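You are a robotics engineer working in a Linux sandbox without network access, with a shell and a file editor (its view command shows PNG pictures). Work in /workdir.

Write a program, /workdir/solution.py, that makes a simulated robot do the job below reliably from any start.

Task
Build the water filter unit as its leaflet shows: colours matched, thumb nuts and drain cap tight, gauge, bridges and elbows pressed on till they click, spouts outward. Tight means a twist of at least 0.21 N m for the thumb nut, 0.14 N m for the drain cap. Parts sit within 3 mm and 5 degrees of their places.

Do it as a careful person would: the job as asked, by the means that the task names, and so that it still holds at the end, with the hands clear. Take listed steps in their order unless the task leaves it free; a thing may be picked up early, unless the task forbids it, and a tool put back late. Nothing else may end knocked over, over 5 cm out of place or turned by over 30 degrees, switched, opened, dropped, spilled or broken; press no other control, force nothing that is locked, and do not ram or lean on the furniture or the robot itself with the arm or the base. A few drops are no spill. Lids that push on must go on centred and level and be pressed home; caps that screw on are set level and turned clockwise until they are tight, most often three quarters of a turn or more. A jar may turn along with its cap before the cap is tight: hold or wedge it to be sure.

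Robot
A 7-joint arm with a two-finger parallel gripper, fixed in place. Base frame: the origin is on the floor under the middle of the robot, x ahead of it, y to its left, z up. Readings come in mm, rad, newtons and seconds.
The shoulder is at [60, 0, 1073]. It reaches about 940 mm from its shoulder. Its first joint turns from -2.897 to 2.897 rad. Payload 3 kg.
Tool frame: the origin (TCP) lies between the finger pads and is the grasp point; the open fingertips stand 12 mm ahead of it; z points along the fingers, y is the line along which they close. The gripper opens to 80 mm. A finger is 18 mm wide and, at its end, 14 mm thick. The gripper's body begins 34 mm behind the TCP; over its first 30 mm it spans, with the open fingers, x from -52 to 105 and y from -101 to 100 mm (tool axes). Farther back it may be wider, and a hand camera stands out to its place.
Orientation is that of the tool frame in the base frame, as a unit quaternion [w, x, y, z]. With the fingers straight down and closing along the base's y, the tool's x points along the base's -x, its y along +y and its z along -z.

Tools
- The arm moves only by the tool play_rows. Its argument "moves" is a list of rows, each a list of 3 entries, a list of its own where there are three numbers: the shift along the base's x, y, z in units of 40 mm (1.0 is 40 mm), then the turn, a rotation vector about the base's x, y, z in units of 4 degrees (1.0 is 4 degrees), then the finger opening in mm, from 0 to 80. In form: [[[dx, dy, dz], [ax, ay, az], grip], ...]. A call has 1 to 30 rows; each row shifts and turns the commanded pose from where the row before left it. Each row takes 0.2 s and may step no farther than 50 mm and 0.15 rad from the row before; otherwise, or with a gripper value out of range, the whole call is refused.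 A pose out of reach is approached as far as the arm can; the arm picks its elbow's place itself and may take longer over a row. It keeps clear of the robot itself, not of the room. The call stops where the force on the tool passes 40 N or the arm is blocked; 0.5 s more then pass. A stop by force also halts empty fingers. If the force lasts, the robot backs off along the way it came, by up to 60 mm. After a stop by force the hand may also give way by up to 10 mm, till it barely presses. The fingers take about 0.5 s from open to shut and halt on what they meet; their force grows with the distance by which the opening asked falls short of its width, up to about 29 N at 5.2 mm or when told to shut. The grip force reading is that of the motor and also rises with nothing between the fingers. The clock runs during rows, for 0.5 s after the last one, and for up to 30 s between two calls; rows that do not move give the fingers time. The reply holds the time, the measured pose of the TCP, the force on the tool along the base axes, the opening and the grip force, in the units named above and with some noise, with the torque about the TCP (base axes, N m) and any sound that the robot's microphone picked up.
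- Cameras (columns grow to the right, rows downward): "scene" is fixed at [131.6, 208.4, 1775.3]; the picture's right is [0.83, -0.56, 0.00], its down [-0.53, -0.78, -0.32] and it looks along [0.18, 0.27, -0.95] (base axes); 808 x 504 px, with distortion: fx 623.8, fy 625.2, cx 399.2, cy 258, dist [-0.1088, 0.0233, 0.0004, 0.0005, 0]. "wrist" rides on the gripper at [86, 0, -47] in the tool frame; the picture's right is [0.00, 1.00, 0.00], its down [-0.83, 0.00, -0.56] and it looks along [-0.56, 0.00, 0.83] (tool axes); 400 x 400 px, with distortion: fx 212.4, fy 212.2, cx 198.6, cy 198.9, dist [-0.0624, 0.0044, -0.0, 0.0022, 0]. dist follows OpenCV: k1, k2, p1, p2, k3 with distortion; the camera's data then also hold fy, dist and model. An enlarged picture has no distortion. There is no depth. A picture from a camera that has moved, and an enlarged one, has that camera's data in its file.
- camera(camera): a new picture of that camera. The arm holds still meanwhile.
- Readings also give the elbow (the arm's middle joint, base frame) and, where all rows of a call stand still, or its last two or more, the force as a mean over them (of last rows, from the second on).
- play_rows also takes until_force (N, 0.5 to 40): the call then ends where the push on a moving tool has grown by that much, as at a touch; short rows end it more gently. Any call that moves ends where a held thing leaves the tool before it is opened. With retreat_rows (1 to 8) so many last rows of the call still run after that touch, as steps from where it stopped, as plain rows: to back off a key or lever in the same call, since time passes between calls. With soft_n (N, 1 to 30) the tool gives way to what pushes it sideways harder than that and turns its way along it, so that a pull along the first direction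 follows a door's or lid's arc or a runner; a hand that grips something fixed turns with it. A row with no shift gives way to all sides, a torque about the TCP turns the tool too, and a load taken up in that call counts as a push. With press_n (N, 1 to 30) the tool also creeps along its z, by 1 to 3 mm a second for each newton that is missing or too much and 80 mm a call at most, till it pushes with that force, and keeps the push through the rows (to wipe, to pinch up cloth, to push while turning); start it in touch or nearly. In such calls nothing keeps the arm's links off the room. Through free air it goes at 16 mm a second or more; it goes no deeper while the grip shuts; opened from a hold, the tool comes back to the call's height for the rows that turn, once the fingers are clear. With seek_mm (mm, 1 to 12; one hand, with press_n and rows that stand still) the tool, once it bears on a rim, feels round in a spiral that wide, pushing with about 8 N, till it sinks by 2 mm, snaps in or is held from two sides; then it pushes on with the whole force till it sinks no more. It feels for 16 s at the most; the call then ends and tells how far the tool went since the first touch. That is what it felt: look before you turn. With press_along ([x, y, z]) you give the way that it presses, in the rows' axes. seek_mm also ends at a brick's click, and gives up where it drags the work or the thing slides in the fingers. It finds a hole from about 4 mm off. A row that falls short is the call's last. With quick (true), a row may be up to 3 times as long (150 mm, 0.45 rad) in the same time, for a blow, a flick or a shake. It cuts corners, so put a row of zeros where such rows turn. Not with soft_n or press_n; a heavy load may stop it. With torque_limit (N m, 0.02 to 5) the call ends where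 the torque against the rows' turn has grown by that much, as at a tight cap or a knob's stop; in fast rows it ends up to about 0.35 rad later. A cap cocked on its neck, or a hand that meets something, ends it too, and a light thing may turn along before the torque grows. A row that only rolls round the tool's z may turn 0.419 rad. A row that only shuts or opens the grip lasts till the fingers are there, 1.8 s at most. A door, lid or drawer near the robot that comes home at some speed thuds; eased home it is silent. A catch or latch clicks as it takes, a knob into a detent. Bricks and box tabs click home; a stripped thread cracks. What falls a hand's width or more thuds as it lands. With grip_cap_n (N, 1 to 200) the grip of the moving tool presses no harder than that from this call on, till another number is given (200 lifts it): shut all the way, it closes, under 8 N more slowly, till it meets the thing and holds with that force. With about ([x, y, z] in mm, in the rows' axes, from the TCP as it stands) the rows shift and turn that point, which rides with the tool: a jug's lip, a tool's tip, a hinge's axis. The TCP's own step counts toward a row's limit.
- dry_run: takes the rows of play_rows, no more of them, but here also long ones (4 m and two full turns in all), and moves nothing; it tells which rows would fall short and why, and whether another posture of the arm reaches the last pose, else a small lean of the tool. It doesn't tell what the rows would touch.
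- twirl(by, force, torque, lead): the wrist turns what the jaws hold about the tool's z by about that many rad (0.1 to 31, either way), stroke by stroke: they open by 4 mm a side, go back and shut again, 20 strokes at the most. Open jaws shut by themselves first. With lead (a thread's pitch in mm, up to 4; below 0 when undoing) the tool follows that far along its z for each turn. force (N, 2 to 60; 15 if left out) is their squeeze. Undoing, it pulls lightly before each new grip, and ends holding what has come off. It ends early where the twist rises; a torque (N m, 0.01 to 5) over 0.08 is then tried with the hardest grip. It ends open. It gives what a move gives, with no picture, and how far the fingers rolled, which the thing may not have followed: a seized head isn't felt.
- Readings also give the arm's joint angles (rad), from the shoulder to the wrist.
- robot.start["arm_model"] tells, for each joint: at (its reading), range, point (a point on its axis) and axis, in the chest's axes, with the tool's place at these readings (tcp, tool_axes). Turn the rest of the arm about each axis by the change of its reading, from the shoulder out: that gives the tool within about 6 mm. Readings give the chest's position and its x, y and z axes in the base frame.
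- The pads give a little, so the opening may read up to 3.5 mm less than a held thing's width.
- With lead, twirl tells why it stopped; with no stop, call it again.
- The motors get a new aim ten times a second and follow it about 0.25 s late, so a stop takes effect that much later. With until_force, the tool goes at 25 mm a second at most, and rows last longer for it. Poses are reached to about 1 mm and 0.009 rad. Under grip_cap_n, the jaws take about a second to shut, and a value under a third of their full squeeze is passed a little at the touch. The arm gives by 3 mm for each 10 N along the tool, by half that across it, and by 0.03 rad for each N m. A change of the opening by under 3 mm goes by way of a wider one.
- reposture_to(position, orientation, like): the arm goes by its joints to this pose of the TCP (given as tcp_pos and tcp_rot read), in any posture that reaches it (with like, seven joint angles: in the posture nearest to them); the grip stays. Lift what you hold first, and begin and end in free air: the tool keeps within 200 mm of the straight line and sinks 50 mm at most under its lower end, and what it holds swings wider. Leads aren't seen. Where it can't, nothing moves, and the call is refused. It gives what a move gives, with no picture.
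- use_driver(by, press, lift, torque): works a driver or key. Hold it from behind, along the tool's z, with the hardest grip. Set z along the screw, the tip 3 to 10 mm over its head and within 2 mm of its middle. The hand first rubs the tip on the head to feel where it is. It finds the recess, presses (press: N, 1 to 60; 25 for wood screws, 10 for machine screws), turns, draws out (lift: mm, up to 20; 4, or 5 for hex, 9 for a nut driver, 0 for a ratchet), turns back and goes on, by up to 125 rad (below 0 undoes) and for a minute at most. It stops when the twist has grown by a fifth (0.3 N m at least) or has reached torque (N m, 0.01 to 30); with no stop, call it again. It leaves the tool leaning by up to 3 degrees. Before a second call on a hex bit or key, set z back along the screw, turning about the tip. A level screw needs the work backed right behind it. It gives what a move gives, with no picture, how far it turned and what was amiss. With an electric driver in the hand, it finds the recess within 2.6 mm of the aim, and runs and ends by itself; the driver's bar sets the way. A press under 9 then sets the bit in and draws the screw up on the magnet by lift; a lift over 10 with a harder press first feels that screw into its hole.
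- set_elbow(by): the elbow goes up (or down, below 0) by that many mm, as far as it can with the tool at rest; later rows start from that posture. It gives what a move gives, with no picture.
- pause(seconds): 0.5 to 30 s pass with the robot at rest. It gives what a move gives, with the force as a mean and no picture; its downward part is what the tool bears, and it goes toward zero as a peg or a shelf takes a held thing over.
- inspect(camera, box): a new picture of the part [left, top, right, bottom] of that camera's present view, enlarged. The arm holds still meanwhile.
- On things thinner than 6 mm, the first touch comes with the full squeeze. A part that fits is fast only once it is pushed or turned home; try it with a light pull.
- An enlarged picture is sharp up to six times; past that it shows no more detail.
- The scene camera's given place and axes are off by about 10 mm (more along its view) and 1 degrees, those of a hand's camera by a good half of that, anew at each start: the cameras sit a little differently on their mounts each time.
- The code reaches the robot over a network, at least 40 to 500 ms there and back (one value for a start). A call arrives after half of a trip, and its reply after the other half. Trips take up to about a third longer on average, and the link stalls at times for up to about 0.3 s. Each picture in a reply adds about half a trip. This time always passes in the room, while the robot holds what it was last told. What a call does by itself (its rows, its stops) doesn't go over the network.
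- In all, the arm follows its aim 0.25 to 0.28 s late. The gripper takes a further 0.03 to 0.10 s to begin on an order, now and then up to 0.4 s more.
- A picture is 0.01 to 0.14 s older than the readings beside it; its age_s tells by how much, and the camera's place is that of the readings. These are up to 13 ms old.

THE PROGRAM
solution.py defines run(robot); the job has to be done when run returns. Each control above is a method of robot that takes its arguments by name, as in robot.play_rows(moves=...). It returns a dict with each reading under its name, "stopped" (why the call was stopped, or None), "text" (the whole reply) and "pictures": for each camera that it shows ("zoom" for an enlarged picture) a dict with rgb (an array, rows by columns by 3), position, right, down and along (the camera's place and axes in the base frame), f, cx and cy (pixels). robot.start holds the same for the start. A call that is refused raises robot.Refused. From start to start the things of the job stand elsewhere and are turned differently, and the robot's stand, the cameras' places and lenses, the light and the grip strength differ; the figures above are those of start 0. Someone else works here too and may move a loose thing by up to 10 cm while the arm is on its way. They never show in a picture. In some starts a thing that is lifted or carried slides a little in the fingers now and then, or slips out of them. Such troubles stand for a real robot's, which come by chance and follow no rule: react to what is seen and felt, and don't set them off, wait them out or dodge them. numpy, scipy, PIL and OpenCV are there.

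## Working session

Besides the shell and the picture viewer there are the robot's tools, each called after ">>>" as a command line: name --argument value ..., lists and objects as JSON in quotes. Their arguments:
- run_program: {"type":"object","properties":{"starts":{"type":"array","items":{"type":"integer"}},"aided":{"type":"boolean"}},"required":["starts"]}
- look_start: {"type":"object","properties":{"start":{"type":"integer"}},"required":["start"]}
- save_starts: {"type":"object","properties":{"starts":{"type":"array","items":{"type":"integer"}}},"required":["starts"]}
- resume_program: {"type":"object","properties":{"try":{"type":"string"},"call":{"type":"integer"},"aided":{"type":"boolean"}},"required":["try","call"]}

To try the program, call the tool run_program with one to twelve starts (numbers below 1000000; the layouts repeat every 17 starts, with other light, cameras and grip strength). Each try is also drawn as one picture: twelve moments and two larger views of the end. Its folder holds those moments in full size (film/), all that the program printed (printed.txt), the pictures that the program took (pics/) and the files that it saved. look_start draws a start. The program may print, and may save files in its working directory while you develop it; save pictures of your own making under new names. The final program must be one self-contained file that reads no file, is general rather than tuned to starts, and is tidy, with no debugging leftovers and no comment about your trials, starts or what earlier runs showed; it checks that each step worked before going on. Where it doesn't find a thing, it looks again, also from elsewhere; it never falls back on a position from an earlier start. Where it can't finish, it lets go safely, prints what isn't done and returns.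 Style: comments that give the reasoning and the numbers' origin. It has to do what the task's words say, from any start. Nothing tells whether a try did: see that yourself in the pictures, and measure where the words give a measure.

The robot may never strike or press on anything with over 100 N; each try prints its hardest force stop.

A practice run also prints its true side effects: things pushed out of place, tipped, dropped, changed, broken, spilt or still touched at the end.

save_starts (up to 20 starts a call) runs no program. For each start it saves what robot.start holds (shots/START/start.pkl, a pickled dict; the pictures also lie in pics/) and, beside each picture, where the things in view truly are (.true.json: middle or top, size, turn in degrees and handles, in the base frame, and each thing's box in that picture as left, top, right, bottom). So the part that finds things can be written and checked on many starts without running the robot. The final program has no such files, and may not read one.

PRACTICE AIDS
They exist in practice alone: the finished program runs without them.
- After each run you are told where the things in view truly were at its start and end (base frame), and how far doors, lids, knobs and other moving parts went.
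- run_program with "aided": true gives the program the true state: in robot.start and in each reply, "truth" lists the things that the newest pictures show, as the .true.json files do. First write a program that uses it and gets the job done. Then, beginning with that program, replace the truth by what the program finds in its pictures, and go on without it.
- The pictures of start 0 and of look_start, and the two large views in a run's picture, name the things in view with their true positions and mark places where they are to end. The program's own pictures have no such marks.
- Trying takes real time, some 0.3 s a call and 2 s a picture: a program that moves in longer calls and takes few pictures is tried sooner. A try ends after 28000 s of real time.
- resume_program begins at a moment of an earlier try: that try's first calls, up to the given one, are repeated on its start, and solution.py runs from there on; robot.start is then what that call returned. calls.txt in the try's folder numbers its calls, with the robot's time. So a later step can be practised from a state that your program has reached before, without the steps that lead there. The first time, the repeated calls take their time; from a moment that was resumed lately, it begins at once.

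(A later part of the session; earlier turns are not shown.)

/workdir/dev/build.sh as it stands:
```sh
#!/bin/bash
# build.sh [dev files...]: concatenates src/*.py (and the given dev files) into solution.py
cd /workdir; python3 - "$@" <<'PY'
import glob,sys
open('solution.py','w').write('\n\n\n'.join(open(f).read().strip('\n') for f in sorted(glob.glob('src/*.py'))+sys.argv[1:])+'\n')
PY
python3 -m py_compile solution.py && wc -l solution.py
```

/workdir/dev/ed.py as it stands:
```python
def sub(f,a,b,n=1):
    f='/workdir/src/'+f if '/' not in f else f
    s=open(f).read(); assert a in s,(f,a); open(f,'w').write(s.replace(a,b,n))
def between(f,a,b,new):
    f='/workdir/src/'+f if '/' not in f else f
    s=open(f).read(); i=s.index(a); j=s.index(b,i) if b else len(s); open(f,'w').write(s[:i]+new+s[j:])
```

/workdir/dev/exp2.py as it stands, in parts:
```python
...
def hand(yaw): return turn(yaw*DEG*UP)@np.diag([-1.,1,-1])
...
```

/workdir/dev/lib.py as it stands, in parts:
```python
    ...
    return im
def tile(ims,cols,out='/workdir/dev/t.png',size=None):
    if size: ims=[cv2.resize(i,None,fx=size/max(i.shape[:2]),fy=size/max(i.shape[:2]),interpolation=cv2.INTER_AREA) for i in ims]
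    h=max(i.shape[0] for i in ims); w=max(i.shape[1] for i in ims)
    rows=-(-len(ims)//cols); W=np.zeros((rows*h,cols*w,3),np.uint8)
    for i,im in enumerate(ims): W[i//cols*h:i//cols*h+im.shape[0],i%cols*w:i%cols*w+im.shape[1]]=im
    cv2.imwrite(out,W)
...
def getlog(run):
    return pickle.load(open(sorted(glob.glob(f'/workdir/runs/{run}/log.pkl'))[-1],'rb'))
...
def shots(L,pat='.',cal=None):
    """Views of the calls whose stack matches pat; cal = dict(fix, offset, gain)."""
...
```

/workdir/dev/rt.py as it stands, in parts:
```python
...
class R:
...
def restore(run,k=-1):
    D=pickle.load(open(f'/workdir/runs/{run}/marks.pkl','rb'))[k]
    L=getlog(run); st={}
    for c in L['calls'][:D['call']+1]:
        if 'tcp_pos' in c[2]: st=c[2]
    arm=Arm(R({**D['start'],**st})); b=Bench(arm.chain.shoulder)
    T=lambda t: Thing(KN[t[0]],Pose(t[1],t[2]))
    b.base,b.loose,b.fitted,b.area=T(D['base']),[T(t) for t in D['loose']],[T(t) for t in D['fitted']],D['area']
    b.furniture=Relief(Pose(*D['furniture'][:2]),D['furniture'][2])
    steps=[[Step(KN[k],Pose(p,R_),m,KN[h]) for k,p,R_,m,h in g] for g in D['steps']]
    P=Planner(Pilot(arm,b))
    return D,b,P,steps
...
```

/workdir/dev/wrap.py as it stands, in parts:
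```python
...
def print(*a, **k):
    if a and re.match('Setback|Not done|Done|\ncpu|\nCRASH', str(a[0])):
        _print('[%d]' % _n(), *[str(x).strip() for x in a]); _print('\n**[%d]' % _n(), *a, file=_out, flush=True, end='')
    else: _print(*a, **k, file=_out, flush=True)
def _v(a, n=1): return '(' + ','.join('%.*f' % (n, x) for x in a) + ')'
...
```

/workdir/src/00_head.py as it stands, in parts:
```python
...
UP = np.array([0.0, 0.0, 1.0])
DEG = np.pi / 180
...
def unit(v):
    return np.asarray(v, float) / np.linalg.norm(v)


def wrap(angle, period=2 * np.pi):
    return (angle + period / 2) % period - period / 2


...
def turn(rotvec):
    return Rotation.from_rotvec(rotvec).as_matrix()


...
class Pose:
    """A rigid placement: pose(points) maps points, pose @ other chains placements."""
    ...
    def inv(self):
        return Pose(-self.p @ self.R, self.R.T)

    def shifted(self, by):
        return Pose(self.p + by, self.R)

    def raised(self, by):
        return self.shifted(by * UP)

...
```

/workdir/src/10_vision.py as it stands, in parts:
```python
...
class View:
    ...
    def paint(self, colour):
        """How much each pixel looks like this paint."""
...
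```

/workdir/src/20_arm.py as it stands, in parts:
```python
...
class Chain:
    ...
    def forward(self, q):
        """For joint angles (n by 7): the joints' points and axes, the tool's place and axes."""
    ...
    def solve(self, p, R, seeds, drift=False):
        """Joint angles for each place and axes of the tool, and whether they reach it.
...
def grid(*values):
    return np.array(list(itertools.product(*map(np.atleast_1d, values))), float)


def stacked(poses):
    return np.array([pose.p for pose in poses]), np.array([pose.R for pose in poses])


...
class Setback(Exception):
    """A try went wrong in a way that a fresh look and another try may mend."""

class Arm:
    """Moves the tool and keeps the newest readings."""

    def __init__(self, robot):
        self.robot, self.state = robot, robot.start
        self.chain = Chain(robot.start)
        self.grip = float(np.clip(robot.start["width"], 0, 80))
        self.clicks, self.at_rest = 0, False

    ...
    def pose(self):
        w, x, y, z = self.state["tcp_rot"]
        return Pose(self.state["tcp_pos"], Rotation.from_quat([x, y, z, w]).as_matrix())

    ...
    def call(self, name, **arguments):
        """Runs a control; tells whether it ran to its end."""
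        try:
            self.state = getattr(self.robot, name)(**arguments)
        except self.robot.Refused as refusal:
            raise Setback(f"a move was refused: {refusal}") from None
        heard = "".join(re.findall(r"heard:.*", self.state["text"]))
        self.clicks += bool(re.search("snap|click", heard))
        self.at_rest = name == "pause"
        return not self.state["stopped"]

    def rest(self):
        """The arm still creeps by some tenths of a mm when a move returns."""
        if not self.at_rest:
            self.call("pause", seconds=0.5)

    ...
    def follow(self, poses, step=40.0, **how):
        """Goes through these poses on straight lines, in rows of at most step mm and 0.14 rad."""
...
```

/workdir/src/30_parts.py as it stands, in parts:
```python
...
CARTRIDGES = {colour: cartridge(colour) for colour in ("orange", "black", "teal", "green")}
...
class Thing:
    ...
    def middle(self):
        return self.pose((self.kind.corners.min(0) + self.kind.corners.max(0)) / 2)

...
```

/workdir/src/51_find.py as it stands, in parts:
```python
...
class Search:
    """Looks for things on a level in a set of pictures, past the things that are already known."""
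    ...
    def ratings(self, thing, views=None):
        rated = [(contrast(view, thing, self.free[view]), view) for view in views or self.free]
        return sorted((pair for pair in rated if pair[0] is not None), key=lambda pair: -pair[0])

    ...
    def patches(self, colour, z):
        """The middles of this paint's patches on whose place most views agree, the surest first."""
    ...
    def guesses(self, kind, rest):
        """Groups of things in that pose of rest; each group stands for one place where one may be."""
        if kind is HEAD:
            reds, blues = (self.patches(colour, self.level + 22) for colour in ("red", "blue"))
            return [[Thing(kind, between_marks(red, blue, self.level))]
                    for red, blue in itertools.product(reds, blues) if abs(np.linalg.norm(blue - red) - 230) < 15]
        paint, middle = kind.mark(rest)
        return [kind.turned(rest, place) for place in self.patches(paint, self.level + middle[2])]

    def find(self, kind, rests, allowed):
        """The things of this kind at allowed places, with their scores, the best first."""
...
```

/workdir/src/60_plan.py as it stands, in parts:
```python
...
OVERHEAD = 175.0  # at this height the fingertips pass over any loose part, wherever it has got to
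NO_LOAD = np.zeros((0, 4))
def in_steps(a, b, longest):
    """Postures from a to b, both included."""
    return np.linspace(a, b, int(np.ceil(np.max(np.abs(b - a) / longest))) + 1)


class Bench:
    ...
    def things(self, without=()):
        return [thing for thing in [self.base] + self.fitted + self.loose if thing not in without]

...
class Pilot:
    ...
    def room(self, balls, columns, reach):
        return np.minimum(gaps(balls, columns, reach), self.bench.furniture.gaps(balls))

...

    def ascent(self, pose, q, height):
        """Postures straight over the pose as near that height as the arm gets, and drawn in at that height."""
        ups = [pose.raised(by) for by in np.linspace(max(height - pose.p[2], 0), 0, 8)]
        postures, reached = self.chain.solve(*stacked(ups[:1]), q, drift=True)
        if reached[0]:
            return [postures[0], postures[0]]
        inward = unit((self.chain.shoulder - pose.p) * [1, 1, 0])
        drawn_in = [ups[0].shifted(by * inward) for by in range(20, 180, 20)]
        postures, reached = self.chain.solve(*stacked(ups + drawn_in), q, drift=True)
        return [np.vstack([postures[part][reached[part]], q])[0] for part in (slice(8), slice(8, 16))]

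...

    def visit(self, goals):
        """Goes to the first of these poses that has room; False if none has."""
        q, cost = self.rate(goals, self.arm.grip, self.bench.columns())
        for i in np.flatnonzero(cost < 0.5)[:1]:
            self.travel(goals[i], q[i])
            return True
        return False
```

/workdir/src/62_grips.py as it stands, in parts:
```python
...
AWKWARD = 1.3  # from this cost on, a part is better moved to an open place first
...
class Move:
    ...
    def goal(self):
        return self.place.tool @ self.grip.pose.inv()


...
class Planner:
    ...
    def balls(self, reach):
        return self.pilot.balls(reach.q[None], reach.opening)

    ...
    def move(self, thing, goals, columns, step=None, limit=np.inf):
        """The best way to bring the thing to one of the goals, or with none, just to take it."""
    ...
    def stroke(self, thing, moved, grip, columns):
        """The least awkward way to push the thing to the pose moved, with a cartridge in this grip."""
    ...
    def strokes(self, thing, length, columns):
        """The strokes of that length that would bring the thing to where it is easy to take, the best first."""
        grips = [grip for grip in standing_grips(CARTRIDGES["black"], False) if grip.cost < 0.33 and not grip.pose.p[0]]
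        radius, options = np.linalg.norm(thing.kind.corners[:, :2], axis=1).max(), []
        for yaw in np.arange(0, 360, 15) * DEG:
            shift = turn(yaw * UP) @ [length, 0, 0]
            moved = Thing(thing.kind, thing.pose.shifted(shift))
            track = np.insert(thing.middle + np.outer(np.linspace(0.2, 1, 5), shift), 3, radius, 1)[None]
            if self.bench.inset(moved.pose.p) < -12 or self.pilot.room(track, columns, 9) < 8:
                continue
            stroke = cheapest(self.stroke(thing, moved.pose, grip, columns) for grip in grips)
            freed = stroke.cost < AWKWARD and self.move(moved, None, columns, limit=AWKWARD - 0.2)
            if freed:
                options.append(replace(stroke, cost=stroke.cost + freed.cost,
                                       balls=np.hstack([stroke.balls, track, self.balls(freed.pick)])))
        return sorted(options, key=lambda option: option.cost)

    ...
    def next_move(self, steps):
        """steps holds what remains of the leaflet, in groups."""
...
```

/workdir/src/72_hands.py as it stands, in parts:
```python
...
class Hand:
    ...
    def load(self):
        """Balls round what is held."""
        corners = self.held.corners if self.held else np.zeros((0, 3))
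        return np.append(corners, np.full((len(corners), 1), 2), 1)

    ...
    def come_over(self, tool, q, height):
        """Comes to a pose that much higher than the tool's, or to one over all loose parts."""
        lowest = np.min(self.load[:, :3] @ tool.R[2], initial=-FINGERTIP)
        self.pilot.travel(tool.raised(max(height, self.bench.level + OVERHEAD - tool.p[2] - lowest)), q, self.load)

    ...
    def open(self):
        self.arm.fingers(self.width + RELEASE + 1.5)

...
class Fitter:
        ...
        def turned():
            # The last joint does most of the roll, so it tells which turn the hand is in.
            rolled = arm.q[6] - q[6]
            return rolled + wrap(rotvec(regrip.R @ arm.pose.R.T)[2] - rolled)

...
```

```bash
cd /workdir && cat dev/pv2.py; python3 - <<'EOF'
exec(open('/workdir/dev/rt.py').read().split("if __name__")[0])
L=getlog('028_start5')
for i in range(264,372):
    n,kw,r,w=L['calls'][i]
    if r.get('pictures'): print(i,n,w[:4])
EOF
```

```text
# pv2.py size run:call ... : shows the pictures of these calls
exec(open('/workdir/dev/lib.py').read())
ims=[]; logs={}
for a in sys.argv[2:]:
    run,ns=a.split(':'); L=logs.get(run) or logs.setdefault(run,getlog(run))
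    for n in ns.split(','):
        i=max(i for i in range(int(n)+1) if L['calls'][i][2].get('pictures'))
        im=unpack(list(L['calls'][i][2]['pictures'].values())[0])['rgb'][...,::-1].copy()
        k=int(sys.argv[1])/im.shape[0]; im=cv2.resize(im,None,fx=k,fy=k,interpolation=cv2.INTER_AREA)
        cv2.putText(im,'%s %d'%(run[4:],i),(3,14),0,.5,(0,255,255),1); ims.append(im)
tile(ims,min(len(ims),1500//int(sys.argv[1])))
264 camera ['wide', 'from_three_sides', 'look_again', 'recover']
268 camera ['wide', 'review', 'grasp', 'take']
269 inspect ['zoom', 'close_look', '_close_look2', 'review']
274 camera ['wide', 'check_base', 'recover', 'work']
275 inspect ['zoom', 'check_base', 'recover', 'work']
276 inspect ['zoom', 'check_base', 'recover', 'work']
277 camera ['wide', 'check_base', 'recover', 'work']
281 camera ['wide', 'from_three_sides', 'look_again', 'recover']
284 camera ['wide', 'from_three_sides', 'look_again', 'recover']
287 camera ['wide', 'from_three_sides', 'look_again', 'recover']
290 camera ['wide', 'survey', '_survey2', 'look_again']
293 camera ['wide', 'survey', '_survey2', 'look_again']
296 camera ['wide', 'survey', '_survey2', 'look_again']
300 camera ['wide', 'survey', '_survey2', 'look_again']
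303 camera ['wide', 'survey', '_survey2', 'look_again']
306 camera ['wide', 'survey', '_survey2', 'look_again']
309 camera ['wide', 'survey', '_survey2', 'look_again']
312 camera ['wide', 'survey', '_survey2', 'look_again']
315 camera ['wide', 'survey', '_survey2', 'look_again']
319 camera ['wide', 'survey', '_survey2', 'look_again']
322 camera ['wide', 'survey', '_survey2', 'look_again']
325 camera ['wide', 'survey', '_survey2', 'look_again']
328 camera ['wide', 'survey', '_survey2', 'look_again']
331 camera ['wide', 'survey', '_survey2', 'look_again']
334 camera ['wide', 'survey', '_survey2', 'look_again']
337 camera ['wide', 'survey', '_survey2', 'look_again']
340 camera ['wide', 'survey', '_survey2', 'look_again']
343 camera ['wide', 'survey', '_survey2', 'look_again']
346 camera ['wide', 'survey', '_survey2', 'look_again']
349 camera ['wide', 'survey', '_survey2', 'look_again']
352 camera ['wide', 'survey', '_survey2', 'look_again']
355 camera ['wide', 'survey', '_survey2', 'look_again']
358 camera ['wide', 'survey', '_survey2', 'look_again']
361 camera ['wide', 'survey', '_survey2', 'look_again']
364 inspect ['zoom', '<lambda>', 'from_three_sides', 'examined']
367 inspect ['zoom', '<lambda>', 'from_three_sides', 'examined']
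370 inspect ['zoom', '<lambda>', 'from_three_sides', 'examined']
```

```bash
cd /workdir && python3 dev/pv2.py 370 028_start5:268,281,284,287; cat > /tmp/t.py <<'EOF'
exec(open('/workdir/dev/rt.py').read().split("if __name__")[0])
run='028_start5'; M=pickle.load(open(f'runs/{run}/marks.pkl','rb')); k=[D['call'] for D in M].index(264)
D,b,P,steps=restore(run,k); L=getlog(run); Bi=b.base.pose.inv()
V=[v for v in shots(L,'from_three_sides',D['eyes']) if v.i in (281,284,287)]
kind=CARTRIDGES['black']; old=[t for t in b.loose if t.kind is kind][0]; b.loose.remove(old)
S=Search(V,b.things(),b.level)
print([Bi(p).round() for p in S.patches('black',b.level+72)])
for sc,t in S.find(kind,kind.rests,lambda p:True): print(round(sc,2),Bi(t.middle).round(),t.pose.tilt)
true=Thing(kind,b.base.pose@Pose((-227,36,0))); print([(round(s,2),v.i) for s,v in S.ratings(true)])
tile([cv2.cvtColor((v.paint('black')*255*S.free[v]).astype(np.uint8),cv2.COLOR_GRAY2BGR) for v in V],3,'/workdir/dev/t1.png')
im=cv2.imread('dev/t.png'); im2=cv2.imread('dev/t1.png'); cv2.imwrite('dev/t.png',np.vstack([im,cv2.resize(np.hstack([np.zeros((400,400,3),np.uint8),im2]),im.shape[1::-1])]))
EOF
python3 /tmp/t.py
```

```text
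[array([ 36., 182.,  72.]), array([-243.,   32.,   72.]), array([-96., 221.,  72.]), array([-69., 219.,  72.]), array([-65., 243.,  72.]), array([-158.,  -46.,   72.]), array([-219., -179.,   72.]), array([-464.,  375.,   72.]), array([ 47., 317.,  72.]), array([-169.,  -57.,   72.]), array([-203.,   47.,   72.]), array([-25., 247.,  72.]), array([-414.,  478.,   72.]), array([-397.,  190.,   72.]), array([-398.,   80.,   72.]), array([-221.,   17.,   72.]), array([-380., -175.,   72.]), array([-425.,  374.,   72.]), array([-417.,  315.,   72.]), array([-485.,  424.,   72.])]
0.29 [-385.   96.   22.] 1.5707963267948963
0.28 [-381. -225.   22.] 1.5707963267948963
0.27 [-51. 270.  22.] 1.5707963267948963
0.19 [-184.   34.   22.] 1.5707963267948963
0.18 [-372.  170.   22.] 1.5707963267948963
0 [107. 222.  22.] 1.5707963267948963
[(np.float64(0.93), 284), (np.float64(0.79), 287), (np.float64(0.69), 281)]
```

View /workdir/dev/t.png

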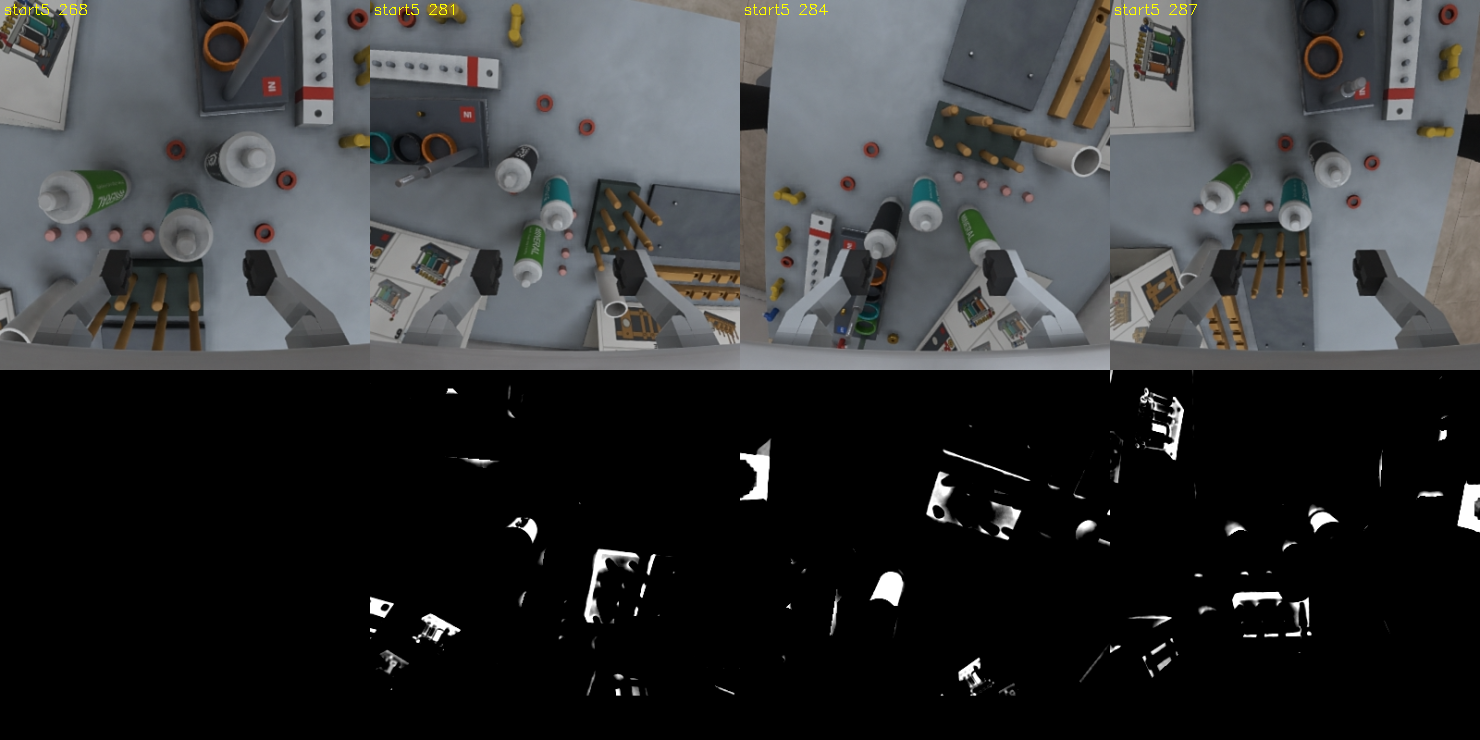

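```bash
cd /workdir && cat > /tmp/e5.py <<'EOF'
exec(open('/workdir/dev/ed.py').read())
sub('51_find.py','''        return [kind.turned(rest, place) for place in self.patches(paint, self.level + middle[2])]
''','''        # A standing cartridge shows the side of its band, which lies up to its radius off its axis.
        offsets = (0, -14, 14) if kind in CARTRIDGES.values() and not rest.tilt else 0
        return [[thing for by in grid(offsets, offsets, 0) for thing in kind.turned(rest, place + by)]
                for place in self.patches(paint, self.level + middle[2])]
''')
between('60_plan.py','''    def ascent(self''','''    def visit(''','''    def ascents(self, pose, q, height):
        """Pairs of postures: straight over the pose as near that height as the arm gets, and at that height.

        Where the arm is too short for that, the second is drawn in, toward the shoulder or aslant.
        """
        def first_reached(poses):
            postures, reached = self.chain.solve(*stacked(poses), q, drift=True)
            return list(postures[reached][:1])

        ups = [pose.raised(by) for by in np.linspace(max(height - pose.p[2], 0), 0, 8)]
        top = first_reached(ups[:1])
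        if top:
            return [2 * top]
        top, inward = first_reached(ups) or [q], unit((self.chain.shoulder - pose.p) * [1, 1, 0])
        drawn_in = [first_reached([ups[0].shifted(turn(angle * DEG * UP) @ inward * by) for by in range(20, 220, 20)])
                    for angle in (0, -55, 55)]
        return [top + posture for posture in drawn_in if posture]

    def route(self, goal, q, load, floor):
        """The postures of the lowest way to the goal, by the joints, between a straight rise and a straight descent."""
        start, columns = self.arm.pose, self.bench.columns()
        heights = np.arange(min(start.p[2], goal.p[2]), self.bench.level + 540, 20)
        for margin, height in itertools.product((18, 6), heights):
            for up, down in itertools.product(self.ascents(start, self.arm.q, height), self.ascents(goal, q, height)):
                ends = list(itertools.pairwise(up + down[::-1]))
                # These steps move the hand by about 15 mm.
                legs = [self.balls(in_steps(a, b, [.017, .023, .03, .023, .03, .03, .04]), self.arm.width, load)
                        for a, b in ends]
                lowest = (legs[1][..., 2] - legs[1][..., 3]).min() - self.bench.level
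                if lowest > floor and self.room(np.vstack(legs), columns, 20).min() > margin:
                    # Short legs stay near the straight line, so the robot doesn't pick a way of its own.
                    return np.vstack([up[0]] + [in_steps(a, b, [0.8] * 6 + [3])[1:] for a, b in ends])
        raise Setback("no clear way there")

    def travel(self, goal, q, load=NO_LOAD, floor=OVERHEAD - 20):
        """Goes to the goal, which is at or over a pose with the posture q; load holds balls for a thing in the hand."""
        arm, postures = self.arm, self.route(goal, q, load, floor)
        way = list(map(Pose, *self.chain.forward(postures)[2:]))
        # The model is some mm off, so the last pose is put right over the true one.
        rise, descent = way[0].p[2] - arm.pose.p[2], way[-1].p[2] - goal.p[2]
        way[-1] = goal.raised(descent * (descent > 4))
        try:
            if not ((rise < 4 or arm.rise(rise)) and all(map(arm.go, way[1:], postures[1:]))
                    and (descent <= 4 or arm.follow([goal]))):
                raise Setback("stopped on the way")
        except Refusal:
            # A higher way has other legs; this ends at the latest where no way is found.
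            self.travel(goal, q, load, floor + 50)

''')
sub('20_arm.py','''class Arm:''','''class Refusal(Setback):
    """The robot wouldn't start a move."""


class Arm:''')
sub('20_arm.py','''raise Setback(f"a move was refused''','''raise Refusal(f"a move was refused''')
sub('62_grips.py','''freed = stroke.cost < AWKWARD and''','''freed = stroke.cost < 2 * AWKWARD and''')
EOF
python3 /tmp/e5.py; python3 /tmp/t.py; cat > /tmp/t2.py <<'EOF'
exec(open('/workdir/dev/rt.py').read().split("if __name__")[0])
import time
run='028_start5'; M=pickle.load(open(f'runs/{run}/marks.pkl','rb')); k=[D['call'] for D in M].index(218)
D,b,P,steps=restore(run,k); L=getlog(run); Bi=b.base.pose.inv(); pi=P.pilot
t=time.time(); m=P.next_move(steps); print(m.thing.kind.name,m.stroke.cost,time.time()-t)
pi.arm.state=L['calls'][235][2]; b.loose.remove(m.thing)
held=Thing(m.thing.kind,m.grip.pose.inv()); load=np.insert(held.corners,3,2,1)
for key,v in P.known.items():
  if isinstance(v,list):
    for st in v:
        tool=st.start.tool; low=np.min(load[:,:3]@tool.R[2]); goal=tool.raised(max(50,b.level+OVERHEAD-tool.p[2]-low))
        held=Thing(m.thing.kind,st.grip.pose.inv()); load=np.insert(held.corners,3,2,1)
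        print(Bi(goal.p),st.cost, pi.chain.solve(*stacked([goal]),st.start.q,drift=True)[1])
        t=time.time()
        try: W=pi.route(goal,st.start.q,load,155); print(Bi(pi.chain.forward(W)[2]).round(),time.time()-t)
        except Setback as e: print(e,time.time()-t)
EOF
python3 /tmp/t2.py
```

```text
[array([ 36., 182.,  72.]), array([-243.,   32.,   72.]), array([-96., 221.,  72.]), array([-69., 219.,  72.]), array([-65., 243.,  72.]), array([-158.,  -46.,   72.]), array([-219., -179.,   72.]), array([-464.,  375.,   72.]), array([ 47., 317.,  72.]), array([-169.,  -57.,   72.]), array([-203.,   47.,   72.]), array([-25., 247.,  72.]), array([-414.,  478.,   72.]), array([-397.,  190.,   72.]), array([-398.,   80.,   72.]), array([-221.,   17.,   72.]), array([-380., -175.,   72.]), array([-425.,  374.,   72.]), array([-417.,  315.,   72.]), array([-485.,  424.,   72.])]
0.84 [-228.   36.   74.] 0.0
[(np.float64(0.93), 284), (np.float64(0.79), 287), (np.float64(0.69), 281)]
green cartridge 1.363476013396606 18.05506706237793
[214.39 102.6  300.47] 1.363476013396606 [False]
no clear way there 17.42567491531372
[201.8   86.55 299.05] 1.6495269006576851 [False]
no clear way there 17.0954327583313
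```

```bash
cd /workdir && cat > /tmp/e6.py <<'EOF'
exec(open('/workdir/dev/ed.py').read())
sub('60_plan.py','''            return list(postures[reached][:1])
''','''            # An elbow at 0.7 rad has 5 mm of reach in hand, about the model's error.
            return list(postures[reached & (postures[:, 3] > 0.7)][:1])
''')
between('60_plan.py','''    def route(self''','''                ends = list(''','''    def route(self, tool, q, over, load, floor):
        """The postures of the lowest way, by the joints, between a straight rise and a straight descent."""
        start, columns, end = self.arm.pose, self.bench.columns(), tool.p[2] + over
        heights = np.arange(min(start.p[2], end), self.bench.level + 540, 20)
        for margin, height in itertools.product((18, 6), heights):
            for up, down in itertools.product(self.ascents(start, self.arm.q, height),
                                              self.ascents(tool, q, max(height, end))):
''')
between('60_plan.py','''    def travel(self''','''    def visit(''','''    def travel(self, tool, q, over=0, load=NO_LOAD, floor=OVERHEAD - 20):
        """Goes over a pose that has the posture q, by that much or as high as the arm gets there.

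        load holds balls for a thing in the hand; nothing goes lower than floor over the bench on the way.
        """
        arm, postures = self.arm, self.route(tool, q, over, load, floor)
        way = list(map(Pose, *self.chain.forward(postures)[2:]))
        # The model is some mm off, so the last pose is put right over the true one.
        rise, top = way[0].p[2] - arm.pose.p[2], way[-1].p[2] - tool.p[2]
        way[-1] = tool.raised(top)
        try:
            if not ((rise < 4 or arm.rise(rise)) and all(map(arm.go, way[1:], postures[1:]))
                    and (top < over + 4 or arm.follow([tool.raised(over)]))):
                raise Setback("stopped on the way")
        except Refusal:
            # A higher way has other legs; this ends at the latest where no way is found.
            self.travel(tool, q, over, load, floor + 50)

''')
sub('72_hands.py','''self.pilot.travel(tool.raised(max(height, self.bench.level + OVERHEAD - tool.p[2] - lowest)), q, self.load)''',
'''self.pilot.travel(tool, q, max(height, self.bench.level + OVERHEAD - tool.p[2] - lowest), self.load)''')
EOF
python3 /tmp/e6.py; sed -i 's/W=pi.route(goal,st.start.q,load,155)/W=pi.route(tool,st.start.q,goal.p[2]-tool.p[2],load,155)/' /tmp/t2.py; python3 /tmp/t2.py
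```

```text
green cartridge 1.363476013396606 18.60272765159607
[214.39 102.6  300.47] 1.363476013396606 [False]
[[-246.  186.  293.]
 [ 203.   86.  300.]
 [ 214.  103.  202.]] 0.36519289016723633
[201.8   86.55 299.05] 1.6495269006576851 [False]
[[-246.  186.  293.]
 [ 191.   70.  299.]
 [ 202.   87.  225.]] 0.37570810317993164
```

```bash
cd /workdir && python3 - <<'EOF'
exec(open('/workdir/dev/ed.py').read())
sub('dev/wrap.py','''print('\\ncpu %.0f s, calls %d, pictures %d' % (_time.process_time() - t0,''','''import resource; print('\\ncpu %.0f s, rss %d, calls %d, pictures %d' % (_time.process_time() - t0, resource.getrusage(0).ru_maxrss // 1024,''')
EOF
dev/build.sh dev/wrap.py; free -m; df -h /workdir | tail -1; du -sh runs
```

```text
2555 solution.py
               total        used        free      shared  buff/cache   available
Mem:            3987         354        3455          13         405        3633
Swap:              0           0           0
/dev/vda        252G  3.6G   78G   5% /
2.1G	runs
```

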